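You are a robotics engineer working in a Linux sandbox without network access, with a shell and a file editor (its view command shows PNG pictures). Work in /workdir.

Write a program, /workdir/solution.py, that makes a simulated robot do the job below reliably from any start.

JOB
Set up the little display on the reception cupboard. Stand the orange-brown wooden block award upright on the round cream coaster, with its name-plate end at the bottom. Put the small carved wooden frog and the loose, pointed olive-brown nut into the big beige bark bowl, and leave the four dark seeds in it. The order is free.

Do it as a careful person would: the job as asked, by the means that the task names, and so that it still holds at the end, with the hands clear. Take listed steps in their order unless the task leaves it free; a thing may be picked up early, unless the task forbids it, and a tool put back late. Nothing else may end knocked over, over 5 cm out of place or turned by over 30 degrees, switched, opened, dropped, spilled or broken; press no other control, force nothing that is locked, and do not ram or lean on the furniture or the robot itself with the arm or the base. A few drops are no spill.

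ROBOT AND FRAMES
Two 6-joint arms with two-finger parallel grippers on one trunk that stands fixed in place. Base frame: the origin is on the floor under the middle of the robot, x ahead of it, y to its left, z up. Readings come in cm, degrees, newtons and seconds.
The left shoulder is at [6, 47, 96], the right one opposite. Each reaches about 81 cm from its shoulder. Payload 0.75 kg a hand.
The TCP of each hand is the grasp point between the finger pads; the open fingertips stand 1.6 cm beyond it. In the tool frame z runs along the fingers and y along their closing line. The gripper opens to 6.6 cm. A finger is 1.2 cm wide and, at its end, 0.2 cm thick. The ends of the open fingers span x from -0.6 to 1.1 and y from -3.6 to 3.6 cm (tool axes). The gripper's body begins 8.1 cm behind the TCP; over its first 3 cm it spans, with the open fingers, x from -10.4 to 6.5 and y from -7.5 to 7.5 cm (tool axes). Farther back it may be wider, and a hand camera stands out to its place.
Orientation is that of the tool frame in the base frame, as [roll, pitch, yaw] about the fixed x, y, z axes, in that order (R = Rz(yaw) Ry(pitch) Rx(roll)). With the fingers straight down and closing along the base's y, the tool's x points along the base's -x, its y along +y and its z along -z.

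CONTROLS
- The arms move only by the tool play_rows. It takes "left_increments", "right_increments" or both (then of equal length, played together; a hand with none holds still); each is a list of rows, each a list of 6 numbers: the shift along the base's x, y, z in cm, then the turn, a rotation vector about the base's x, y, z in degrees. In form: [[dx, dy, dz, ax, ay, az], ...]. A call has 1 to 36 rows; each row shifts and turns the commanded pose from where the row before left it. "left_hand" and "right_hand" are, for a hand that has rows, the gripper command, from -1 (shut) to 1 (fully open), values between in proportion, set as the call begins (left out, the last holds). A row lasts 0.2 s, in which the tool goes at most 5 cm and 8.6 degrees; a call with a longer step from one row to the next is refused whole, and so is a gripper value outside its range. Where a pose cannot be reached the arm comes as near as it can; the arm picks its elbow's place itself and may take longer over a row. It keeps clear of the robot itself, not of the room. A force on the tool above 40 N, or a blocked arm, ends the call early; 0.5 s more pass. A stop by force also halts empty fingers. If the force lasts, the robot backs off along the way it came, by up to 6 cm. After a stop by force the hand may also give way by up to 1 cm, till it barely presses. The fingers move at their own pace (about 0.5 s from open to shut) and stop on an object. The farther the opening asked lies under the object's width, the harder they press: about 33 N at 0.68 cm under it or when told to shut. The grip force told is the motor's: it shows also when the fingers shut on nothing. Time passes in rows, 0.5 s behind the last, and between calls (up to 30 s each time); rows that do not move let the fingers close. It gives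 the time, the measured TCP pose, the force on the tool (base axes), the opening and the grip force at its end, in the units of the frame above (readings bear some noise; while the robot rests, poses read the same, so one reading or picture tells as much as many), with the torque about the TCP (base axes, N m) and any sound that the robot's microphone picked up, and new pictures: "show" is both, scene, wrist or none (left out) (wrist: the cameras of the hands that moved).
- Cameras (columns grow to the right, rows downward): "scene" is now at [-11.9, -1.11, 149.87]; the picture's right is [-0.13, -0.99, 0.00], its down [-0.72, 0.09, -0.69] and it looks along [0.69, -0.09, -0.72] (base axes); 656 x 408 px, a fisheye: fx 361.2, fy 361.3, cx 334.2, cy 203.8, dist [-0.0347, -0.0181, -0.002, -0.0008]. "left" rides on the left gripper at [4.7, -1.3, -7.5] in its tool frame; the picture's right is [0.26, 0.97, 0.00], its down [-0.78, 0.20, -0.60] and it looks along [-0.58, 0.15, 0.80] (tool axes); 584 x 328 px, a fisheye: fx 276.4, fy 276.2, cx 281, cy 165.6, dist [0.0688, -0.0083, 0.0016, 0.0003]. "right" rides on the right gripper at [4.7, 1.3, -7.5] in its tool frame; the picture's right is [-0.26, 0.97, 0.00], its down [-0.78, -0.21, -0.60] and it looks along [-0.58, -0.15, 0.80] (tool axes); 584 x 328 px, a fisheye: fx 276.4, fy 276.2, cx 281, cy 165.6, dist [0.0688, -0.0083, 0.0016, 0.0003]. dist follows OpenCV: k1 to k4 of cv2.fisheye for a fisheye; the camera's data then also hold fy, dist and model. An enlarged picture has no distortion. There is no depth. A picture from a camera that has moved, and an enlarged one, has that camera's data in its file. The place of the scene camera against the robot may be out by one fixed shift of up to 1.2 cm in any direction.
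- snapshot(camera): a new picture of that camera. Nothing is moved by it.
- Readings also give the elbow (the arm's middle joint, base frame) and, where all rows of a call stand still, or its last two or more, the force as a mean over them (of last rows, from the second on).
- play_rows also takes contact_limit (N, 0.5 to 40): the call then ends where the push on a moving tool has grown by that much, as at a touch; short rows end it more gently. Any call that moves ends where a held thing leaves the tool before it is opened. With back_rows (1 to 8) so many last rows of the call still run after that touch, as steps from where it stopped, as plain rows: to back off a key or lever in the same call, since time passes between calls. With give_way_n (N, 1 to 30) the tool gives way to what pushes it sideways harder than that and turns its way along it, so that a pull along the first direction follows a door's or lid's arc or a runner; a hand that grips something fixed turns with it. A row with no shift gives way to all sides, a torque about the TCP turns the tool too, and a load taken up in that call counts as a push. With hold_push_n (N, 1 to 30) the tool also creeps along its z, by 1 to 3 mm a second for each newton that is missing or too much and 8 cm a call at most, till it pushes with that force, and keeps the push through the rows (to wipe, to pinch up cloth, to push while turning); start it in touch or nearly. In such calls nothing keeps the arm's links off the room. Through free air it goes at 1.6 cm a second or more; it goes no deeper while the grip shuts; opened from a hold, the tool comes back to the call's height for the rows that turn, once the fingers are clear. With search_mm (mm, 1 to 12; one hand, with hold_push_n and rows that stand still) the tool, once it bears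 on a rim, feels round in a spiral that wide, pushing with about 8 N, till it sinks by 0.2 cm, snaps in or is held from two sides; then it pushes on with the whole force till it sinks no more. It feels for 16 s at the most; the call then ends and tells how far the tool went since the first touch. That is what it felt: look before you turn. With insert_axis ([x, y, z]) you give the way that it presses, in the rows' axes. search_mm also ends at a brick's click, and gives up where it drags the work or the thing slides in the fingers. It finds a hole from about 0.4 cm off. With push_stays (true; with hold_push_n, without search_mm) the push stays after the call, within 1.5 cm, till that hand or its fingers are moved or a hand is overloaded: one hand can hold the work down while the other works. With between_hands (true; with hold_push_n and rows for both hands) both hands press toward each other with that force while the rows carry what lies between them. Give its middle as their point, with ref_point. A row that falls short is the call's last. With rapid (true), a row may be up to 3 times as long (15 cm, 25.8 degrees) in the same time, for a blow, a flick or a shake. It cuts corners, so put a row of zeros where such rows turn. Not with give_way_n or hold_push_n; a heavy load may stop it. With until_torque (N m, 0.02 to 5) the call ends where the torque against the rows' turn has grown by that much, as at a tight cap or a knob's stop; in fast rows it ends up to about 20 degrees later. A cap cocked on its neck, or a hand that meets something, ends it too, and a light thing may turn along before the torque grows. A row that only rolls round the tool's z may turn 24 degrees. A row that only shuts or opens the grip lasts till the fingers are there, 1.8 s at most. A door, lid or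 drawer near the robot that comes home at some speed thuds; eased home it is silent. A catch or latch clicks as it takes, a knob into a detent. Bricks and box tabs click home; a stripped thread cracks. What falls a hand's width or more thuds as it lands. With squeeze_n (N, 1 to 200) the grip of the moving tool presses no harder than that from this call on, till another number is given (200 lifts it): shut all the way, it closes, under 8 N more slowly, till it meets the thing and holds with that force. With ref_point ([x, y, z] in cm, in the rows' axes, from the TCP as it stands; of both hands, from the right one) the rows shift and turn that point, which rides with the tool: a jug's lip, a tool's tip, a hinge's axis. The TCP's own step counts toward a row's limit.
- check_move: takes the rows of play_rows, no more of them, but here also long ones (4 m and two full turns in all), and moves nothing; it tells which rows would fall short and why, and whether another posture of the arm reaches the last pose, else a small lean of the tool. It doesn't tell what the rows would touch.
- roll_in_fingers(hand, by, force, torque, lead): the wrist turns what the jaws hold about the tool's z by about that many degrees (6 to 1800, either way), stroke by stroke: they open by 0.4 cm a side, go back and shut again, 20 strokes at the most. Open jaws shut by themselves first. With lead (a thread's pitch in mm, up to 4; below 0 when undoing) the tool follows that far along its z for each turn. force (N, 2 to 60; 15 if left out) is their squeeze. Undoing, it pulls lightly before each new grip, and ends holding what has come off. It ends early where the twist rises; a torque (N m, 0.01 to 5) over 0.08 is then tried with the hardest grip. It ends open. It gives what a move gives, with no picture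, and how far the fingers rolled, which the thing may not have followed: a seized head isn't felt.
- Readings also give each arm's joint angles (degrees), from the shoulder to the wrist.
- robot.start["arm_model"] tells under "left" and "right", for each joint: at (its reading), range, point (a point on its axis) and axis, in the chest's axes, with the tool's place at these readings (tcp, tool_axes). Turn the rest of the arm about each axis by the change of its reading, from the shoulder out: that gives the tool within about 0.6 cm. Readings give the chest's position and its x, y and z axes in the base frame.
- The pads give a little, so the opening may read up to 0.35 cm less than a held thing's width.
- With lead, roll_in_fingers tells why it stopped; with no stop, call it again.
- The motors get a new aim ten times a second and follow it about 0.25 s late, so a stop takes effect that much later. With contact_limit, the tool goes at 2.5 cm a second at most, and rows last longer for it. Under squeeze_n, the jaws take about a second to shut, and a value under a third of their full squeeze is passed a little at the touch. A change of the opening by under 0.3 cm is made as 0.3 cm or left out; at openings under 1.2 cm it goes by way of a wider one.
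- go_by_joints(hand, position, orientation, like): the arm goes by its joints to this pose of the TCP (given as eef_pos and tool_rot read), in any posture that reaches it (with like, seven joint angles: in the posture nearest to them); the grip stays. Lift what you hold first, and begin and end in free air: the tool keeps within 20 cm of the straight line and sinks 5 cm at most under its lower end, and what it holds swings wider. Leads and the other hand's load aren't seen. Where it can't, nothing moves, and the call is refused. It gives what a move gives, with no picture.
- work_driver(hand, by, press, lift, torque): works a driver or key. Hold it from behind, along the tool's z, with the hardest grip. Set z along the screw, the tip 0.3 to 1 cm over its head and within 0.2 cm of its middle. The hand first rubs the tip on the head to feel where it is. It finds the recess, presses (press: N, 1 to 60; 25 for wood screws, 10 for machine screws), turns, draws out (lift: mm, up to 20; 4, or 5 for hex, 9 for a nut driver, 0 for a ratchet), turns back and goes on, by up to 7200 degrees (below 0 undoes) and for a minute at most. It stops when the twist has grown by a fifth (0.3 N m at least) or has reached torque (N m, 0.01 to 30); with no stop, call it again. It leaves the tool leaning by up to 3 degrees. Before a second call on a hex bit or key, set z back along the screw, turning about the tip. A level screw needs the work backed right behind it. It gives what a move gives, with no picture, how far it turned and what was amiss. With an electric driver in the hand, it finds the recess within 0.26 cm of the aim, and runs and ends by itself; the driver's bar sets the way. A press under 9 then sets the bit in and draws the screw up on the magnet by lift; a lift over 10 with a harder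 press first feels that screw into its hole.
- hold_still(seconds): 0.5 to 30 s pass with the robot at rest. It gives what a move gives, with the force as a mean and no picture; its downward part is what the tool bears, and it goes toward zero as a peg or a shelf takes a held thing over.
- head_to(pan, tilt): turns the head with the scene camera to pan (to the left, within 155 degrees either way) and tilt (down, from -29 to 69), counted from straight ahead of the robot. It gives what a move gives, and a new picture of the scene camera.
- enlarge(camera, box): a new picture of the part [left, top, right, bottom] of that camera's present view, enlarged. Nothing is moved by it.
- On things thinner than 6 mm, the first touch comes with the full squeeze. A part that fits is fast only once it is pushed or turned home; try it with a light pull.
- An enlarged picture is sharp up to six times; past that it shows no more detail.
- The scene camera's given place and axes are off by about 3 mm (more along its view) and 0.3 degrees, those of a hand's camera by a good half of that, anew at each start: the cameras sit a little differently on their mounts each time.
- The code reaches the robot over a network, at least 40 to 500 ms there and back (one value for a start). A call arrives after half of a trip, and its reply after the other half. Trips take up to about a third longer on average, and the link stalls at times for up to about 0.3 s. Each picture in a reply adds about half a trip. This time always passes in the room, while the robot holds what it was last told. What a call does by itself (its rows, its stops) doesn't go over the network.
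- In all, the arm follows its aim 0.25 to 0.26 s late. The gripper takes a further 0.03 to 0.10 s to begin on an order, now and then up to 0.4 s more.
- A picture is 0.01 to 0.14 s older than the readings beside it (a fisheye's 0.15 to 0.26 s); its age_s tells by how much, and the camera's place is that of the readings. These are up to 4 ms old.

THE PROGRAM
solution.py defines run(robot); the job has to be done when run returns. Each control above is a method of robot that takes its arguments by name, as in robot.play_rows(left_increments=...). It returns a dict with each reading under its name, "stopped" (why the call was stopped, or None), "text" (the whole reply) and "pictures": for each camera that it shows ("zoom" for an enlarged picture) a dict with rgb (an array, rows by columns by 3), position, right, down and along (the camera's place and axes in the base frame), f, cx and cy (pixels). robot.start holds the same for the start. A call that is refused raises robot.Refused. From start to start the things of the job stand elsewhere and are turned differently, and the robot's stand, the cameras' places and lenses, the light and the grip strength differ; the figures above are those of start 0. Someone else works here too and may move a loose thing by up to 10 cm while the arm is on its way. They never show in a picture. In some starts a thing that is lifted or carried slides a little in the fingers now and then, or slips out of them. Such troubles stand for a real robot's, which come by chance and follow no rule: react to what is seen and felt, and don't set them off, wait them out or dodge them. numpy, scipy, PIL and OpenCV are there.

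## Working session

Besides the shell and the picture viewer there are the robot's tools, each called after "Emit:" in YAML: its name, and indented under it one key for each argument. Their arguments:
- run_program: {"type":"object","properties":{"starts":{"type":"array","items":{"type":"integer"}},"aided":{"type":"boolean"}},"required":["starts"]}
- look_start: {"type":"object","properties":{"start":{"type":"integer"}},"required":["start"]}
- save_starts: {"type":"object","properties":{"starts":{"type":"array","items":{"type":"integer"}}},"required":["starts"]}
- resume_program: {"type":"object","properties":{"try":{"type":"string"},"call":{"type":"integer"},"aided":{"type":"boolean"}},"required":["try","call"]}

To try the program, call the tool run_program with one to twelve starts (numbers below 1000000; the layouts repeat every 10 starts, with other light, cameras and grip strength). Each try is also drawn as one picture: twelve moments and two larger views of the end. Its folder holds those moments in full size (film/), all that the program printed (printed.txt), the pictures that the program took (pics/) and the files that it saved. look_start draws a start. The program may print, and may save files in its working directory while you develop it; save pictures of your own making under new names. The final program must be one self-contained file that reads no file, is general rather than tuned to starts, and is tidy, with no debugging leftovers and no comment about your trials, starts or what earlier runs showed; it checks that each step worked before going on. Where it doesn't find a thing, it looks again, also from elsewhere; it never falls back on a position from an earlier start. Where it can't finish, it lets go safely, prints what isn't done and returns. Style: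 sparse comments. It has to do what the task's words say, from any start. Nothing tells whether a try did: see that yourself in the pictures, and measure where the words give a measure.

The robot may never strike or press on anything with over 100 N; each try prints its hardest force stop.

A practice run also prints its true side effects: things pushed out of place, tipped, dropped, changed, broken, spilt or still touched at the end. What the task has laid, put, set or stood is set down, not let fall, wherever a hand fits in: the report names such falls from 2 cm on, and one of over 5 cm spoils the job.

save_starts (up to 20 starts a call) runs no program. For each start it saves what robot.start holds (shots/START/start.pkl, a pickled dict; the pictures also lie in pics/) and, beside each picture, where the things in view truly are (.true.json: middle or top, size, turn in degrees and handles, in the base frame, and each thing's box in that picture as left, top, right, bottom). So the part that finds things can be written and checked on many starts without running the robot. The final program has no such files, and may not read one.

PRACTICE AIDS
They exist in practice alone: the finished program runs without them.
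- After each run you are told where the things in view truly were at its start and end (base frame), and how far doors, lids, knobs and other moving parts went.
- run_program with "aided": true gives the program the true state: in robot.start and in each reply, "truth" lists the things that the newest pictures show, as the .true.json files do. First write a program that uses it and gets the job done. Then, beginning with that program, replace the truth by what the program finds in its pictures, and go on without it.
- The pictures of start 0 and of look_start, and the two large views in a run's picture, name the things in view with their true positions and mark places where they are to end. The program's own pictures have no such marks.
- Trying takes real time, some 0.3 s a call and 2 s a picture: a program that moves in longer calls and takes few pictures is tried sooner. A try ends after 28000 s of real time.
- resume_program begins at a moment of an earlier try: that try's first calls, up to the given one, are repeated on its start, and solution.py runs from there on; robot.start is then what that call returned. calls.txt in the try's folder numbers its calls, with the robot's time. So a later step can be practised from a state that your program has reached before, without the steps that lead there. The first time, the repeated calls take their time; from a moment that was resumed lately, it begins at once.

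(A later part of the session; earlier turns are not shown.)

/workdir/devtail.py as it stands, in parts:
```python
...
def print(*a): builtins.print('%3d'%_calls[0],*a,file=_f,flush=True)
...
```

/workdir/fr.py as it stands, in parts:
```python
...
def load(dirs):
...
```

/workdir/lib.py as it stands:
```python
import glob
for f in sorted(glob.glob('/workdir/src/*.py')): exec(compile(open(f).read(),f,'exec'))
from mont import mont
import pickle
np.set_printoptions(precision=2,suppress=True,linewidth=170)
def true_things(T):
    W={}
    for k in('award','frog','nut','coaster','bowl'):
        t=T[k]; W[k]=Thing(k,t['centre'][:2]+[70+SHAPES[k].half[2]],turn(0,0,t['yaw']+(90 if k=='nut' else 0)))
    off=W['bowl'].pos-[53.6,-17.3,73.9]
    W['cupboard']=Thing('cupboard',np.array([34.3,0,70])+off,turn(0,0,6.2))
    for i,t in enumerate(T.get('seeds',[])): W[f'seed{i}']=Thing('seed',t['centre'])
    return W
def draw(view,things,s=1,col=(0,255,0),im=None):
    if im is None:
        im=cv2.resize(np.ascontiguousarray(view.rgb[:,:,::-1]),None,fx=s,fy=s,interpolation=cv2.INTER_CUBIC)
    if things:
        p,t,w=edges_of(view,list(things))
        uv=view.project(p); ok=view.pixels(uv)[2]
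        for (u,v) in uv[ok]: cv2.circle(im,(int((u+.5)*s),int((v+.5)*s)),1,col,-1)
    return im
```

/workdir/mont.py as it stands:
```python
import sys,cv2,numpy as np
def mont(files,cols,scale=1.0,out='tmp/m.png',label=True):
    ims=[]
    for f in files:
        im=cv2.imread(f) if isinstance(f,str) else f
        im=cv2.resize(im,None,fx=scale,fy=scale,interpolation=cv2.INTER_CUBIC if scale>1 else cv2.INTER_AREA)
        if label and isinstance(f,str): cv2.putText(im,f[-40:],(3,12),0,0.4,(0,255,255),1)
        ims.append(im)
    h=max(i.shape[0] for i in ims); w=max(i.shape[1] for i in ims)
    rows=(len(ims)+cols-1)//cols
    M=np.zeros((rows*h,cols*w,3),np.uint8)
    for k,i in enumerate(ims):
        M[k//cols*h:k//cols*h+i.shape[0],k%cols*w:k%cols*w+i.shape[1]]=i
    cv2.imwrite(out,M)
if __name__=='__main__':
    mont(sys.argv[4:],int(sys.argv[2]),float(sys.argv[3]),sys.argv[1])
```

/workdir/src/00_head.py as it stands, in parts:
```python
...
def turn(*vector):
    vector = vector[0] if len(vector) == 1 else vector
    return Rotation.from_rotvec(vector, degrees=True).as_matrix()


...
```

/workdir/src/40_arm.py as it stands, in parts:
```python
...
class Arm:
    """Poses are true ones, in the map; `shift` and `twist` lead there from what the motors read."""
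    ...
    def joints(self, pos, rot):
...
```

```bash
cd /workdir && cat src/60_job.py; cat devtail.py
```

```text
# ---------------------------------------------------------------- the job

PARKED = {'left': np.array([28.0, 48, 108]), 'right': np.array([28.0, -52, 108])}
Plan = collections.namedtuple('Plan', 'cost arm name goal grasp spot')


class Job:
    def __init__(self, robot):
        self.robot = robot
        self.arms = [Arm(robot, side) for side in PARKED]
        self.world = {}
        self.head = None
        self.moves = collections.Counter()

    def others(self, *names):
        return [t for name, t in self.world.items() if name not in names]

    # ------------------------------------------------------------ state

    def in_bowl(self, thing):
        return 'bowl' in self.world and norm((thing.pos - self.world['bowl'].pos)[:2]) < 11.5

    def is_done(self, name):
        thing = self.world.get(name)
        if thing is None:
            return False
        if name != 'award':
            return self.in_bowl(thing)
        coaster = self.world.get('coaster')
        return bool(coaster) and thing.rot[2, 2] > 0.97 and norm((thing.pos - coaster.pos)[:2]) < 1.3

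    def undone(self):
        return [name for name in ('award', 'nut', 'frog') if not self.is_done(name)]

    # ------------------------------------------------------------ looking

    def head_views(self):
        if self.head is None:
            self.head = View(self.robot.head_to(pan=0, tilt=52)['pictures']['scene'])
        views = []
        for y in (22, -22):
            u, v = self.head.project(np.array([50, y, TOP + 2]))
            box = [int(u - 100), int(v - 100), int(u + 100), int(v + 100)]
            views.append(View(self.robot.enlarge(camera='scene', box=box)['pictures']['zoom']))
        if 'cupboard' not in self.world:
            cupboard = find_cupboard(views)
            if cupboard.score < 0.5:
                self.head = None
                raise Trouble('the cupboard was not made out')
            self.world['cupboard'] = cupboard
        for view in views:
            take_colours(view, self.world)
        return views

    def track(self, view, name, radius=1.5, yaws=(0,), extra=()):
        """The thing's best fit near its last pose; None if that place is out of sight."""
        thing, others = self.world[name], [*self.others(name), *extra]
        if rate(view, thing, others)[1] < 0.4:
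            return None
        places = thing.pos + grid(*[span(-radius, radius, 0.5)] * 2, [-rest_height(thing.kind, thing.rot)])
        fit = find(view, thing.kind, places, [turn(0, 0, a) @ thing.rot for a in yaws], others, 0.5)
        return fit or Thing(thing.kind, thing.pos, thing.rot)

    def search(self, views, name):
        self.world.pop(name, None)
        fits = [find_on_top(views, name, self.world)]
        if name in ('frog', 'nut') and 'bowl' in self.world:
            fits.append(best_of(views, name, bowl_floor(self.world['bowl'], 0.6),
                                rotations(name, [np.eye(3), *FALLEN[name]]), self.others()))
        fit = max(filter(None, fits), key=lambda t: t.score, default=None)
        if fit:
            self.world[name] = fit
        if name == 'bowl':
            self.world = {k: t for k, t in self.world.items() if t.kind != 'seed'}
            if fit:
                self.world.update(find_seeds(views, self.world))

    def survey(self):
        """Brings the map up to date from the head camera, with the arms out of the way."""
        for arm in self.arms:
            self.park(arm)
        views = self.head_views()
        for name in ('bowl', 'award', 'coaster', 'frog', 'nut'):
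            if name in self.world:
                if self.is_done('award') if name == 'coaster' else name in ('frog', 'nut') and self.is_done(name):
                    continue
                fits = list(filter(None, (self.track(view, name, 0.5) for view in views)))
                best = max(fits, key=lambda t: t.score, default=None)
                if best is None or best.score > GOOD[name]:
                    if best and norm(best.pos - self.world[name].pos) > 0.6:
                        self.world[name] = best
                    continue
            self.search(views, name)
        self.scout()

    def scout(self):
        """Looks with the hand cameras for what the head camera does not show."""
        cupboard, award, bowl = (self.world.get(name) for name in ('cupboard', 'award', 'bowl'))
        points = [t.pos + way * unit((t.pos - self.head.pos) * [1, 1, 0]) for t, way in ((award, 9), (bowl, -3)) if t]
        points += list(grid([15], [12, -12, 30, -34], [0]) @ cupboard.rot.T + cupboard.pos)
        for point in points:
            missing = [name for name in ('bowl', 'award', 'coaster', 'frog', 'nut') if name not in self.world]
            if not missing:
                return
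            point = np.r_[point[:2], TOP + 2]
            arm = self.arms[int(point[1] < -3)]
            try:
                self.travel(arm, *vantage(arm, point, 19, DOWN, self.others()))
            except Trouble:
                continue
            view = self.look(arm)
            for name in missing:
                self.search([view], name)
            self.park(arm)

    def look(self, arm):
        view = arm.picture()
        if arm.load:
            self.check_load(arm, view)
            mask_thing(view, arm.held)
        arm.locate(view, self.others())
        take_colours(view, self.world)
        return view

    def check_load(self, arm, view):
        """Measures how the load sits in the fingers."""
        held = arm.held
        tool = View.__new__(View)
        tool.__dict__.update(view.__dict__)
        tool.pos, tool.rot = (view.pos - arm.pos) @ arm.rot, arm.rot.T @ view.rot
        free = 8 if held.kind == 'nut' else 1
        fit = refined(tool, arm.load, (0.5, 0.1, 0.5, free, 6, free), (16, 12, 10, 8, 6, 5, 4))
        if backing(tool, [fit], slack=4) > max(backing(tool, [arm.load], slack=4), 0.3):
            arm.load = fit

    def confirm(self, view, name, radius, yaws):
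        fit = self.track(view, name, radius, yaws)
        if fit is None or fit.score < 0.3:
            self.world.pop(name)
            raise Trouble(f'the {name} is not where it was seen')
        self.world[name] = fit

    # ------------------------------------------------------------ moving

    def travel(self, arm, pos, rot):
        arm.follow(*route(arm, pos, rot, self.others()), CARRY if arm.load else FAST)

    def park(self, arm):
        pos = PARKED[arm.side] + arm.shift
        if norm(arm.pos - pos) < 4:
            return
        if 'cupboard' in self.world:
            self.travel(arm, pos, DOWN)
        else:
            arm.line(pos, DOWN, FAST)

    def spots(self, arm, thing, goal):
        """Where the thing may go: on the coaster, in the bowl, or on the top if the goal is an arm to fetch it."""
        things = self.others(thing.kind)
        if goal == 'coaster':
            return Spots(thing, self.world['coaster'].pos[None] + UP * 0.25, 10, things, 1.5)
        if goal == 'bowl':
            bowl = self.world['bowl']
            places = np.vstack([ring(r, Bowl.floor - Bowl.half[2], 48)[0] for r in span(6, 9, 0.5)]) + bowl.pos
            return Spots(thing, places[norm(places - arm.shoulder) < norm(bowl.pos - arm.shoulder) + 8], 12,
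                         things, 2 * Bowl.half[2] - Bowl.floor + 1.3)
        places = top_points(self.world['cupboard'], 2.5, 6, 20)
        places = places[np.maximum(norm(places - arm.shoulder), norm(places - goal.shoulder)) < 75]
        later = things
        if 'coaster' in self.world:
            coaster = self.world['coaster']
            places = places[norm(places - coaster.pos) > 10]
            if thing.kind != 'award':
                later = self.others(thing.kind, 'award') + [Thing('award', coaster.pos + UP * 6.5, turn(0, 0, yaw))
                                                            for yaw in (0, 90)]
        spots = Spots(thing, places[np.argsort(norm(places - thing.pos))[:80]], 20, things, 1.5)
        spots.cost += fetch_cost(goal, spots, later) + 0.02 * norm(spots.pos - thing.pos)
        return spots

    def plan(self, arm, name, goal):
        thing, things = self.world[name], self.others(name)
        options = grasps(arm, thing, things)
        if not options:
            return None
        spots, best = self.spots(arm, thing, goal), None
        for grasp in options:
            if best and grasp.cost > best.cost:
                break
            i, cost = setting(arm, gripped(thing, grasp.pos, grasp.rot), grasp.rot, spots, things)
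            cost += grasp.cost + 0.25 * (angle_between(grasp.rot, arm.rot) / 90) ** 2
            if i is not None and (best is None or cost < best.cost):
                best = Plan(cost, arm, name, goal, grasp, spots.at(i))
        return best

    def best_plan(self, name):
        goal = 'coaster' if name == 'award' else 'bowl'
        if name not in self.world or goal not in self.world:
            return None
        near, far = sorted(self.arms, key=lambda arm: norm(arm.shoulder - self.world[goal].pos))
        best, lowest = None, np.inf
        for arm, to, extra in ((near, goal, 0), (far, near, 2.5), (near, near, 2.5), (far, far, 4.5)):
            extra *= 1 + self.moves[name]
            plan = self.plan(arm, name, to) if extra < lowest else None
            if plan and plan.cost + extra < lowest:
                best, lowest = plan, plan.cost + extra
        return best

    def next_plan(self):
        """The award goes first, unless it would then stand in the way of the nut."""
        names = self.undone()
        if 'award' in names and 'nut' in names and 'nut' in self.world:
            plan, nut, left = self.best_plan('award'), self.world['nut'], self.arms[0]
            if plan:
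                now, later = (min((g.cost for g in grasps(left, nut, self.others('nut', 'award') + [award])),
                                  default=LIMIT) for award in (self.world['award'], plan.spot))
                if later < now + 0.7:
                    return plan
            names = ['nut', 'award', *names[2:]]
        return next(filter(None, map(self.best_plan, names)), None)

    def pick(self, plan):
        arm, name = plan.arm, plan.name
        arm.grip(OPEN)
        self.travel(arm, *vantage(arm, plan.grasp.pos, 13, plan.grasp.rot, self.others()))
        self.confirm(self.look(arm), name, 2.0, span(-20, 20, 10) if name == 'award' else span(0, 345, 15))
        plan = self.plan(arm, name, plan.goal)
        if plan is None:
            raise Trouble(f'the {name} cannot be taken where it is')
        thing = self.world[name]
        local_pos, local_rot = thing.local(plan.grasp.pos), thing.rot.T @ plan.grasp.rot
        for _ in range(3):
            thing = self.world[name]
            pos, rot = thing.pos + thing.rot @ local_pos, thing.rot @ local_rot
            hover = pos + rot @ [1.0, 0, -6]
            if _ and norm(hover - arm.pos) < 1.3 and angle_between(rot, arm.rot) < 10:
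                break
            self.travel(arm, hover, rot)
            self.confirm(self.look(arm), name, 1.5, span(-20, 20, 10))
        else:
            raise Trouble(f'the {name} does not stay put')
        if plan.grasp.opening < OPEN:
            arm.grip(plan.grasp.opening)
        arm.line(pos - 4.5 * rot[:, 2], rot, SLOW)
        arm.settle(pos - 4.5 * rot[:, 2], rot, 0.4)
        arm.line(pos - 0.3 * rot[:, 2], rot, SLOW)
        arm.settle(pos, rot)
        arm.grip(0)
        width = grip_line(thing)[2]
        if not width - 1.0 < arm.width < width + 0.9:
            raise Trouble(f'the fingers closed to {arm.width:.1f} cm, not on the {name}')
        arm.load, arm.held_width = gripped(self.world.pop(name), arm.pos, arm.rot), arm.width
        arm.rise(1.8)
        self.look(arm)

    def check_goal(self, arm, view, goal):
        if goal == 'bowl':
            for name, thing in self.world.items():
                if thing.kind == 'seed':
                    fit = self.track(view, name, 0.5)
                    if fit and fit.score > GOOD['seed']:
                        self.world[name] = fit

    def put(self, arm, goal):
        """Carries the load to the goal and sets it down there."""
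        name, looked = arm.load.kind, False
        for _ in range(5):
            spots = self.spots(arm, arm.held, goal)
            if looked:
                spots.cost += 0.3 * norm((spots.pos - arm.held.pos)[:, :2])
            i, _ = setting(arm, arm.load, arm.rot, spots, self.others())
            if i is None:
                raise Trouble(f'there is no room for the {name}')
            rot = spots.rot[i] @ arm.load.rot.T
            pos = spots.pos[i] - rot @ arm.load.pos
            above = pos + UP * spots.rise
            if looked and norm(above - arm.pos) < 2 and angle_between(rot, arm.rot) < 15:
                break
            self.travel(arm, above, rot)
            self.check_goal(arm, self.look(arm), goal)
            looked = True
        arm.line(above, rot, SLOW)
        arm.settle(above, rot, 0.3)
        arm.line(pos + UP * 0.8, rot, SLOW)
        arm.settle(pos + UP * 0.7, rot)
        self.lower(arm)
        self.world[name] = spots.at(i)
        self.let_go(arm)
        self.travel(arm, *vantage(arm, spots.pos[i] + UP * (4 if name == 'award' else 0), 12, arm.rot, self.others()))
        arm.grip(OPEN)
        self.confirm(self.look(arm), name, 2.0, span(-30, 30, 10))

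    def lower(self, arm):
        """Goes down in small steps until the load is borne, which shows as the hand no longer following."""
        lag = 0.0
        for _ in range(9):
            height = arm.pos[2]
            arm.play([[0, 0, -0.175, 0, 0, 0]] * 2)
            lag = 0.7 * lag + 0.35 - (height - arm.pos[2])
            if lag > 0.4:
                return
        raise Trouble(f'the {arm.load.kind} found nothing to rest on')

    def let_go(self, arm):
        arm.load = None
        arm.grip(min(arm.width + 1.2, OPEN))
        arm.rise(6)

    def recover(self, arm):
        if arm.load:
            self.lower(arm)
            self.world[arm.load.kind] = arm.held
        if arm.pos[2] < TOP + 17:
            self.let_go(arm)

    def run(self):
        for _ in range(8):
            try:
                self.survey()
                if not self.undone():
                    return
                plan = self.next_plan()
                if plan is None:
                    raise Trouble('nothing that is left can be found and reached')
                self.pick(plan)
                self.put(plan.arm, plan.goal)
                self.moves[plan.name] += 1
            except Trouble as trouble:
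                print(trouble)
                for arm in self.arms:
                    self.recover(arm)


def run(robot):
    Job(robot).run()

# ======================= dev hooks
import builtins, traceback, time, pickle
np.set_printoptions(precision=1, suppress=True, linewidth=200)
_f=open('out.txt','w'); _T={}; _n=[0]; _clock=[0]; _calls=[0]; _keep=[]; _L=[]
def print(*a): builtins.print('%3d'%_calls[0],*a,file=_f,flush=True)
class _R:
    def __init__(s,r): s.r=r; s.start=r.start; s.Refused=r.Refused; _truth(r.start)
    def __getattr__(s,n):
        def f(**k):
            _calls[0]+=1
            r=getattr(s.r,n)(**k); _truth(r); _clock[0]=r.get('clock',_clock[0])
            if n=='play_rows': _L.append((k,{a:b for a,b in r.items() if a not in('pictures','text','truth')}))
            if r.get('stopped'): print('STOP',r['text'][:300])
            for h in('left','right'):
                if h+"_increments" in k and VERBOSE>1: print('   rows',len(k[h+'_increments']),r[h+'_eef_pos'],r[h+'_contact_force'],r[h+'_gripper_width'])
            return r
        return f
VERBOSE=False
def _truth(r):
    for t in r.get('truth',[]): _T[t['name'].split()[-1]]=t
def _save(view,things,tag,extra=()):
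    im=np.ascontiguousarray(view.rgb[:,:,::-1]).copy()
    for ts,col in((things,(0,255,0)),(extra,(255,255,0))):
        if ts:
            p,t,w=edges_of(view,list(ts)); uv=view.project(p)
            for u,v in uv[(np.abs(uv)<2000).all(1)]: cv2.circle(im,(int(u+.5),int(v+.5)),1,col,-1)
    cv2.putText(im,'%d %s'%(_calls[0],tag),(3,14),0,.5,(0,255,255),1)
    cv2.imwrite('v%03d_%s.jpg'%(_calls[0],tag.replace(' ','_')),im)
def _d(t):
    s='%s %s y%.0f s%.2f'%(t.kind,t.pos,t.yaw,t.score)
    if t.rot[2,2]<.99: s+=' tilt%.0f'%np.degrees(np.arccos(t.rot[2,2]))
    return s
def _wrap(cls,name,after=None,before=None):
    f=getattr(cls,name)
    def g(s,*a,**k):
        b=before(s,*a) if before else None
        r=f(s,*a,**k)
        if after: after(s,r,b,*a)
        return r
    setattr(cls,name,g)
_reg=register
def register(*a):
    r=_reg(*a); _reg.last=r; return r
def _look(s,v,b,arm):
    r=_reg.last
    print(' look',arm.side[0],'sc%.2f'%r[2],'d',-r[1],-rotvec(r[0]),'cal',arm.shift,rotvec(arm.twist))
    _save(v,s.others(),'look',[arm.held] if arm.load else [])
_wrap(Job,'look',_look)
def _cl(s,r,b,arm,v):
    t=_T.get(arm.load.kind)
    print('  load',arm.load.kind,'d',arm.load.pos-b.pos,rotvec(arm.load.rot@b.rot.T),'w',arm.width,'at',arm.held.pos,*(['true',t['centre'],t['tilt']] if t else []))
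_wrap(Job,'check_load',_cl,lambda s,arm,v:arm.load)
def _cf(s,r,b,v,name,*a):
    print('  confirm',_d(s.world[name]),'moved',s.world[name].pos-b.pos)
    _save(v,s.others(),'look')
_wrap(Job,'confirm',_cf,lambda s,v,name,*a:s.world[name])
_tr=Job.track
def _track(s,v,name,*a,**k):
    r=_tr(s,v,name,*a,**k); _keep.append((name,r and round(float(r.score),2))); return r
Job.track=_track
def _hv(s,r,b): s._views=r; _keep.clear()
_wrap(Job,'head_views',_hv)
def _sv(s,r,b):
    print('SURVEY t=%.0f'%_clock[0],' | '.join(_d(t) for k,t in s.world.items() if t is not b.get(k) and t.kind!='seed'),'seeds',sum(t.kind=='seed' for t in s.others()),[(k[0][0],k[1]) for k in _keep if k[1] is not None])
    for i,v in enumerate(s._views): _save(v,s.others(),'head%d'%i)
_wrap(Job,'survey',_sv,lambda s:dict(s.world))
def _pk(s,p):
    g=p.grasp; print('PLAN',p.arm.side,p.name,getattr(p.goal,'side',p.goal),'c%.1f g%.1f lean%.0f tilt%.0f o%.1f'%(p.cost,g.cost,*np.degrees(np.arcsin(g.rot[2,:2])),g.opening),p.spot.pos)
_wrap(Job,'pick',None,_pk)
def _st(s,r,b,pos,rot,*a):
    if VERBOSE or norm(pos-s.pos)>.35 or norm(b[0]-pos)>.9: print('  settle',b[0]-pos,'->',s.pos-pos,'%.1f'%angle_between(rot,s.rot),'calls',_calls[0]-b[1])
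_wrap(Arm,'settle',_st,lambda s,*a:(s.pos,_calls[0]))
_wrap(Job,'lower',lambda s,r,b,arm:print('  lower',arm.pos-b[0],'calls',_calls[0]-b[1],'base z %.2f'%(arm.held.skin[:,2].min())),lambda s,arm:(arm.pos,_calls[0]))
_wrap(Arm,'grip',lambda s,r,b,w:print('  shut',s.width,'hand moved',s.pos-b) if w==0 else None,lambda s,w:s.pos)
def _fo(s,r,b,pos,rot,pace):
    e=s.pos-pos[-1]
    if norm(e)>.8 or VERBOSE: print('  follow',s.side[0],pace[0],'err',e,rotvec(s.rot@rot[-1].T),'dq',s.joints(s.pos,s.rot)-s.joints(pos[-1],rot[-1]))
_wrap(Arm,'follow',_fo,lambda s,*a:(s.joints(s.pos,s.rot),s.lead))
_run=run
def run(robot):
    t0=time.process_time()
    try: _run(_R(robot))
    except Exception: print(traceback.format_exc())
    pickle.dump(({a:b for a,b in robot.start.items() if a!='pictures'},_L),open('moves.pkl','wb'))
    print('END clock %.0f cpu %.0f'%(_clock[0],time.process_time()-t0))
```

```bash
cd /workdir && cat jo3.py; echo ------; cat jo2.py | head -60; ls runs; cat show.sh; cat mv.py
```

```text
from lib import *
from scipy.optimize import least_squares
class R: start={'left_eef_pos':[28,48,108],'right_eef_pos':[28,-52,108],'left_tool_rot':[180,0,180],'right_tool_rot':[180,0,180],'left_gripper_width':6.6,'right_gripper_width':6.6}
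a=Arm(R,'left')
for d,O in pickle.load(open('tmp/oo.pkl','rb')).items():
    P,Rr,S,Tw=map(np.array,zip(*O)); Q=a.joints(P,Rr); TR=Rr@turn(Tw)
    for name,prior in(('joints',[4]*6+[.01]*9),('+shift',[4]*6+[1.5]*3+[.01]*6),('+shift+tool',[4]*6+[1.5]*3+[2]*3+[.3]*3)):
      for sub in(slice(None),slice(0,1)):
        def res(x,k=slice(None)):
            p,r=a.poses(Q[k]+x[:6]); p=p+r@x[12:15]; r=r@turn(x[9:12]); return np.hstack([(p+x[6:9]-P[k]-S[k])/.3,rotvec(r@TR[k].swapaxes(1,2))/1.0])
        f=least_squares(lambda x:np.r_[res(x,sub).ravel(),x/prior],np.zeros(15)); e=res(f.x)
        print(d[5:],name,'first' if sub.stop else 'all','rms %.2f %.1f max %.2f %.1f'%(.3*np.sqrt((e[:,:3]**2).sum(1).mean()),np.sqrt((e[:,3:]**2).sum(1).mean()),.3*norm(e[:,:3]).max(),norm(e[:,3:]).max()),f.x.round(1)[np.array(prior)>.1])
------
from lib import *
import sys
from scipy.optimize import least_squares
class R: start={'left_eef_pos':[28,48,108],'right_eef_pos':[28,-52,108],'left_tool_rot':[180,0,180],'right_tool_rot':[180,0,180],'left_gripper_width':6.6,'right_gripper_width':6.6}
a=Arm(R,'left'); OO={}
for d in sorted(glob.glob(sys.argv[1])):
    T,out=pickle.load(open(d+'/cal.pkl','rb')); W=true_things({**{k:v[0] for k,v in T.items()},'seeds':T.get('seed',[])}); O=[]; print(d)
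    for p,r,pic in out:
        v=View(pic); mask_fingers(v,p,r,6.6)
        rot,sh,sc=max([register(v,list(W.values()),p,*s) for s in((1.4,4.5),(.7,2.5))],key=lambda f:f[2])
        tw=rotvec(r.T@rot.T@r); print('  ',a.joints(p,r).round(0),'%.2f'%sc,(-sh).round(1),'tool',(-sh@r).round(1),'tw',tw.round(1),'base',(-rotvec(rot)).round(1))
        if sc>.55: O.append((p,r,-sh,tw))
    OO[d]=O
pickle.dump(OO,open('tmp/oo.pkl','wb'))
002_start1
003_start0
003_start2
004_start0
005_start10
006_start11
006_start12
006_start13
006_start14
006_start15
006_start16
006_start17
006_start18
006_start19
007_start2
008_start4
009_start4
010_start0
010_start2
010_start5
010_start7
011_start16
011_start2
#!/bin/bash
# show.sh dir [exclude regex]
sed 's/  */ /g; s/\[ /[/g; s/\([ [-]\)0\./\1./g' $1/out.txt | grep -Ev "^ *[0-9]* (${2:-look|follow|settle|confirm|load})" | cut -c1-${3:-210}
import pickle,sys,numpy as np
np.set_printoptions(precision=2,suppress=True,linewidth=200)
st,L=pickle.load(open(sys.argv[1]+'/moves.pkl','rb'))
for k,r in L:
    if float(sys.argv[2])<=r['clock']<=float(sys.argv[3]):
        h='left' if 'left_increments' in k else 'right'; R=np.array(k[h+'_increments'])
        print(r['clock'],h[0],len(R),R.sum(0)[:3],k.get(h+'_hand',''),r[h+'_eef_pos'],'F',r[h+'_contact_force'],r.get(h+'_mean force',''),r[h+'_gripper_width'],(r['stopped'] or '')[:20])
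```

```bash
cd /workdir && python3 jo3.py; python3 jo2.py 'runs/011_*' | cut -c1-170; cat lib.py
```

```text
011_start16 joints all rms 0.51 1.5 max 0.86 3.2 [-1.3  0.1  0.2  3.9 -1.4 -0.5]
011_start16 joints first rms 0.57 1.7 max 0.97 3.2 [-1.2  0.5 -0.8  3.5 -0.5 -0.3]
011_start16 +shift all rms 0.45 1.5 max 0.89 3.5 [-0.8 -1.3  2.2  3.9 -1.9 -0.1  0.3 -0.9 -0.1]
011_start16 +shift first rms 0.55 1.7 max 0.97 3.3 [-1.   0.2 -0.5  3.5 -0.5 -0.2 -0.  -0.2 -0.1]
011_start16 +shift+tool all rms 0.41 1.5 max 0.71 3.6 [-0.9 -1.1  2.3  3.9 -2.2 -0.1  0.2 -0.8  0.3  0.1  0.1 -0.  -0.1  0.1  0.3]
011_start16 +shift+tool first rms 0.57 2.1 max 0.90 3.9 [-0.8  0.2 -0.5  2.8 -0.5  0.2  0.1 -0.2 -0.1 -0.6 -0.5  0.  -0.  -0.   0. ]
011_start2 joints all rms 0.67 1.7 max 1.21 2.6 [ 2.  -0.6  0.3 -5.9  0.9 -0.1]
011_start2 joints first rms 1.11 2.5 max 1.91 4.2 [ 0.4 -0.1 -0.5 -3.9  1.4 -2.8]
011_start2 +shift all rms 0.61 1.7 max 1.02 2.4 [ 1.6  1.4 -2.2 -5.9  1.2 -0.5 -0.6  0.9  0.4]
011_start2 +shift first rms 1.12 2.5 max 1.84 4.4 [ 0.8 -0.1  0.1 -3.9  1.  -2.4 -0.1 -0.3  0.2]
011_start2 +shift+tool all rms 0.56 1.4 max 0.85 2.1 [ 1.4  0.8 -1.6 -6.   1.4 -0.5 -0.2  0.8  0.  -0.5 -0.6 -0.1  0.2 -0.  -0.3]
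011_start2 +shift+tool first rms 1.16 3.0 max 1.91 5.2 [ 0.6 -0.2  0.1 -3.4  0.8 -2.2 -0.1 -0.3  0.2  0.2  0.6 -0.6  0.  -0.  -0. ]
runs/011_start16
   [-42.  31.  78.   0.  72. -42.] 0.73 [ 0.5 -0.3  0. ] tool [-0.5 -0.3 -0. ] tw [-2.1 -3.1  1.9] base [ 2.1 -3.  -2. ]
   [-43.  31.  77.  -0.  73.  17.] 0.73 [ 0.7 -0.2 -0.1] tool [-0.5  0.5  0.1] tw [-3.1  0.4  2.2] base [ 1.9 -2.4 -2.2]
   [-42.  31.  76.  -2.  74.  89.] 0.58 [ 0.3 -0.5  0.1] tool [-0.2  0.6 -0.1] tw [-0.9  4.7  2. ] base [ 2.9 -3.8 -2.1]
   [-42.  31.  76.  -1.  74. 149.] 0.76 [-0.  -0.4  0. ] tool [ 0.   0.4 -0. ] tw [3.3 4.  1.9] base [ 2.5 -4.5 -2. ]
   [ -42.   32.   75.   -2.   75. -131.] 0.86 [ 1.  -0.1 -0.2] tool [ 0.1 -1.   0.2] tw [ 1.5 -2.1  1.7] base [ 2.  -1.5 -1.7]
   [-46.  23. 100.  38.  39. -73.] 0.68 [-0.  -0.8  0.1] tool [-0.  -0.8 -0.1] tw [ 3.2 -2.2  5.2] base [ 0.1 -2.3 -6.1]
   [-47.  23.  98.  38.  43. 108.] 0.75 [ 0.4 -1.5  0.3] tool [ 0.5  1.5 -0. ] tw [-1.2  1.2  4.5] base [ 1.4 -1.1 -4.5]
   [-40.  21. 107. -19.  17.  16.] 0.65 [-0.5 -0.8  0.1] tool [-0.1 -0.9  0.1] tw [-1. -1.  5.] base [ 1.9 -3.5 -3.3]
   [ -41.   20.  106.  -17.   20. -166.] 0.68 [-0.5 -0.6  0. ] tool [-0.   0.8  0. ] tw [1.  0.8 4.2] base [ 1.6 -3.  -2.8]
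   [-46.  30.  90.  32.  70. -90.] 0.60 [0.7 0.1 0.1] tool [-0.6 -0.3  0.2] tw [ 0.8 -4.  -0.9] base [ 1.3 -4.  -0.5]
   [-26.  25. 100.  -1.  57.  64.] 0.77 [ 0.1  0.  -0.2] tool [0.  0.1 0.2] tw [-2.8  2.   2.8] base [ 1.9 -2.7 -2.9]
   [-13.  22. 110. -41.  48. 105.] 0.71 [-0.9 -0.1 -0.5] tool [ 0.2 -0.8  0.5] tw [-0.5  4.3  3. ] base [ 4.3 -1.9 -2.4]
   [-54.  45.  54.   1.  65.  -4.] 0.70 [ 0.9 -0.8 -0. ] tool [-1.1  0.1  0.4] tw [-2.3  0.1  2.8] base [ 1.9 -2.2 -2. ]
   [-43.  32.  77.   1.  73. -43.] 0.73 [ 0.2 -0.1 -0.1] tool [-0.2 -0.1  0.1] tw [-1.5 -4.   2. ] base [ 1.5 -3.9 -2.1]
runs/011_start2
   [-43.  30.  79.   0.  72. -42.] 0.66 [-0.8 -0.6  0.4] tool [ 0.8 -0.6 -0.4] tw [ 2.1  3.4 -4.5] base [-2.1  3.4  4.6]
   [-42.  30.  76.  -1.  74.  18.] 0.62 [-0.6 -0.1  0.6] tool [ 0.2 -0.6 -0.6] tw [ 4.7 -1.1 -4.2] base [-3.3  3.5  4.2]
   [-42.  30.  76.  -1.  74.  88.] 0.61 [-0.3 -0.1  0.3] tool [-0.2 -0.2 -0.3] tw [ 0.4 -7.5 -4. ] base [-5.4  5.1  4. ]
   [-42.  30.  77.  -0.  73. 148.] 0.69 [-0.1  0.1  0.8] tool [-0.1 -0.  -0.8] tw [-5.4 -4.2 -3.7] base [-4.6  5.1  3.7]
   [ -43.   30.   77.   -0.   72. -132.] 0.71 [-0.8 -0.3  0.1] tool [ 0.3  0.8 -0.1] tw [-4.4  2.3 -2.5] base [-2.3  4.5  2.5]
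   [-47.  25. 101.  42.  39. -77.] 0.68 [-0.2  1.7  0. ] tool [ 0.2  1.7 -0.1] tw [-0.5  3.6 -7. ] base [-3.4  3.4  6.2]
   [-47.  24.  97.  37.  43. 108.] 0.78 [-0.3  1.2  0.2] tool [-0.1 -1.2 -0.3] tw [ 0.8 -3.7 -5.8] base [-2.5  3.5  5.5]
   [-41.  21. 105. -15.  20.  12.] 0.64 [0.2 1.7 0.4] tool [ 0.5  1.4 -1. ] tw [ 1.6 -2.1 -6.5] base [-4.8  2.1  4.6]
   [ -40.   20.  106.  -18.   20. -165.] 0.57 [0.6 1.1 0.9] tool [ 0.3 -1.1 -1. ] tw [-2.   0.5 -7.8] base [-4.4  4.1  5.3]
   [-46.  31.  89.  31.  70. -90.] 0.62 [-0.9  0.6 -0.1] tool [0.5 0.9 0.1] tw [-1.9  6.5 -4.6] base [-3.3  4.2  6.2]
   [-26.  26.  99.  -1.  58.  64.] 0.73 [0.  0.2 0.5] tool [ 0.2 -0.  -0.5] tw [ 3.5 -5.5 -5. ] base [-5.3  3.4  5.2]
   [-13.  22. 110. -41.  48. 105.] 0.60 [1.4 0.3 0.4] tool [ 0.   1.4 -0.5] tw [-2.2 -6.6 -3.8] base [-6.5 -0.1  4.5]
   [-54.  44.  54.   1.  65.  -3.] 0.66 [-1.1  0.8  0.1] tool [ 1.3 -0.3 -0.5] tw [ 3.2 -0.3 -3.5] base [-2.8  3.   2.5]
   [-43.  32.  76.   1.  73. -44.] 0.67 [-0.1 -0.6  0.3] tool [ 0.1 -0.6 -0.4] tw [ 2.5  4.9 -5.2] base [-2.4  4.7  5.4]
import glob
for f in sorted(glob.glob('/workdir/src/*.py')): exec(compile(open(f).read(),f,'exec'))
from mont import mont
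import pickle
np.set_printoptions(precision=2,suppress=True,linewidth=170)
def true_things(T):
    W={}
    for k in('award','frog','nut','coaster','bowl'):
        t=T[k]; W[k]=Thing(k,t['centre'][:2]+[70+SHAPES[k].half[2]],turn(0,0,t['yaw']+(90 if k=='nut' else 0)))
    off=W['bowl'].pos-[53.6,-17.3,73.9]
    W['cupboard']=Thing('cupboard',np.array([34.3,0,70])+off,turn(0,0,6.2))
    for i,t in enumerate(T.get('seeds',[])): W[f'seed{i}']=Thing('seed',t['centre'])
    return W
def draw(view,things,s=1,col=(0,255,0),im=None):
    if im is None:
        im=cv2.resize(np.ascontiguousarray(view.rgb[:,:,::-1]),None,fx=s,fy=s,interpolation=cv2.INTER_CUBIC)
    if things:
        p,t,w=edges_of(view,list(things))
        uv=view.project(p); ok=view.pixels(uv)[2]
        for (u,v) in uv[ok]: cv2.circle(im,(int((u+.5)*s),int((v+.5)*s)),1,col,-1)
    return im
```

```bash
cd /workdir && cat > jo4.py <<'E'
from lib import *
class R: start={'left_eef_pos':[28,48,108],'right_eef_pos':[28,-52,108],'left_tool_rot':[180,0,180],'right_tool_rot':[180,0,180],'left_gripper_width':6.6,'right_gripper_width':6.6}
a=Arm(R,'left')
for d,O in pickle.load(open('tmp/oo.pkl','rb')).items():
    P,Rr,S,Tw=map(np.array,zip(*O)); Q=a.joints(P,Rr); TR=Rr@turn(Tw)
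    D=(a.joints(P+S,TR)-Q+180)%360-180
    print(d); print(np.c_[Q.round(0),D.round(1)]); print(D.mean(0),D.std(0))
E
python3 jo4.py; for d in runs/010_* runs/009_*; do echo $d; grep " look" $d/out.txt | awk '!s[$3]++' | sed 's/  */ /g'; done
```

```text
runs/011_start16
[[ -42.    31.    78.     0.    72.   -42.    -1.3    0.5   -0.9    3.8   -0.4   -0.6]
 [ -43.    31.    77.    -0.    73.    17.    -0.8    1.    -1.4    3.2   -0.1    0.5]
 [ -42.    31.    76.    -2.    74.    89.    -2.2    0.6   -1.1    4.9   -0.2   -1.5]
 [ -42.    31.    76.    -1.    74.   149.    -2.3   -0.7    1.3    5.1   -2.2   -1.9]
 [ -42.    32.    75.    -2.    75.  -131.    -0.4    2.    -3.     2.6    1.2    0.7]
 [ -46.    23.   100.    38.    39.   -73.    -0.3   -0.7    2.     3.    -4.6    2.1]
 [ -47.    23.    98.    38.    43.   108.    -0.8    1.3   -2.3    0.5   -0.3    3.9]
 [ -40.    21.   107.   -19.    17.    16.    -1.8   -0.     0.4    5.9   -2.    -2.1]
 [ -41.    20.   106.   -17.    20.  -166.    -1.7   -0.3    0.7    4.9   -1.8   -1.8]
 [ -46.    30.    90.    32.    70.   -90.    -0.7    0.2    0.9    4.4   -1.2   -3.6]
 [ -26.    25.   100.    -1.    57.    64.    -1.3   -0.5    1.3    3.7   -2.3   -0.5]
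 [ -13.    22.   110.   -41.    48.   105.    -2.4   -1.2    1.5    5.1   -2.8   -2.5]
 [ -54.    45.    54.     1.    65.    -4.    -0.6    3.6   -6.6    2.6    3.2    1.3]
 [ -43.    32.    77.     1.    73.   -43.    -1.4   -0.8    1.6    4.1   -2.6   -0.7]]
[-1.28  0.35 -0.41  3.84 -1.15 -0.48] [0.7  1.26 2.3  1.35 1.86 1.93]
runs/011_start2
[[ -43.    30.    79.     0.    72.   -42.     0.5    0.1   -0.8   -4.1    1.7   -2.9]
 [ -42.    30.    76.    -1.    74.    18.     1.4   -0.9    0.6   -5.     0.8   -1.6]
 [ -42.    30.    76.    -1.    74.    88.     2.8   -0.3    0.4   -7.8    0.3    0.9]
 [ -42.    30.    77.    -0.    73.   148.     2.8   -0.2   -0.9   -7.     2.     1. ]
 [ -43.    30.    77.    -0.    72.  -132.     1.     0.4   -0.7   -4.9    2.1   -0.1]
 [ -47.    25.   101.    42.    39.   -77.     2.4   -1.6    1.1   -6.2    0.5   -0. ]
 [ -47.    24.    97.    37.    43.   108.     1.7   -1.1   -0.1   -5.7    2.     0.2]
 [ -41.    21.   105.   -15.    20.    12.     2.8   -2.2    3.9  -12.9   -2.4    8.1]
 [ -40.    20.   106.   -18.    20.  -165.     2.6   -1.3    0.6   -8.5    1.5    2.2]
 [ -46.    31.    89.    31.    70.   -90.     2.1   -0.4   -0.7   -6.6    2.    -0.1]
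 [ -26.    26.    99.    -1.    58.    64.     3.3   -0.2   -0.5   -7.3    1.8    2. ]
 [ -13.    22.   110.   -41.    48.   105.     3.2    1.2    0.1   -9.4    0.7    5.8]
 [ -54.    44.    54.     1.    65.    -3.     0.8   -3.8    7.    -3.8   -3.6   -1. ]
 [ -43.    32.    76.     1.    73.   -44.     1.6    1.7   -3.5   -5.3    3.5   -2.4]]
[ 2.05 -0.62  0.47 -6.75  0.92  0.87] [0.88 1.34 2.36 2.31 1.82 2.89]
runs/010_start0
 8 look l sc0.75 d [ 0.4 -0.4 0. ] [0.9 0.5 0.9] cal [ 0.4 -0.4 0. ] [-1.3 0.6 -0.3]
120 look r sc0.63 d [ 0.6 -0.7 -0.3] [-0.5 2.5 -3.8] cal [ 0.6 -0.7 -0.3] [0.2 1.2 4.4]
runs/010_start2
 8 look l sc0.49 d [2.1 0.5 0.2] [-5. -1.6 5.9] cal [2.1 0.5 0.2] [-2.1 -5.4 -5.4]
runs/010_start5
 7 look l sc0.86 d [ 0. -0. 0.1] [-1.8 -1.5 -0.5] cal [ 0. -0. 0.1] [ 1.9 -1.4 0.5]
 72 look r sc0.59 d [-0. -0.5 -0.1] [-1.6 -0.1 -3.1] cal [-0. -0.5 -0.1] [-0.3 -1.5 3.2]
runs/010_start7
 8 look l sc0.78 d [0.7 0.2 0.2] [0.4 0.9 0.1] cal [0.7 0.2 0.2] [-1. -0. -0.2]
 75 look r sc0.67 d [ 0.9 0.5 -0.2] [ 1.9 -0.3 1. ] cal [ 0.9 0.5 -0.2] [-1.3 1.2 -1.2]
runs/009_start4
 8 look l sc0.71 d [ 0.5 -0.3 0. ] [-0.6 2.4 1.6] cal [ 0.5 -0.3 0. ] [ 1.8 -0.8 -2.2]
 92 look r sc0.64 d [ 0.1 0.6 -0. ] [-0.2 0.6 -0.8] cal [ 0.1 0.6 -0. ] [-0.1 0.4 0.9]
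```

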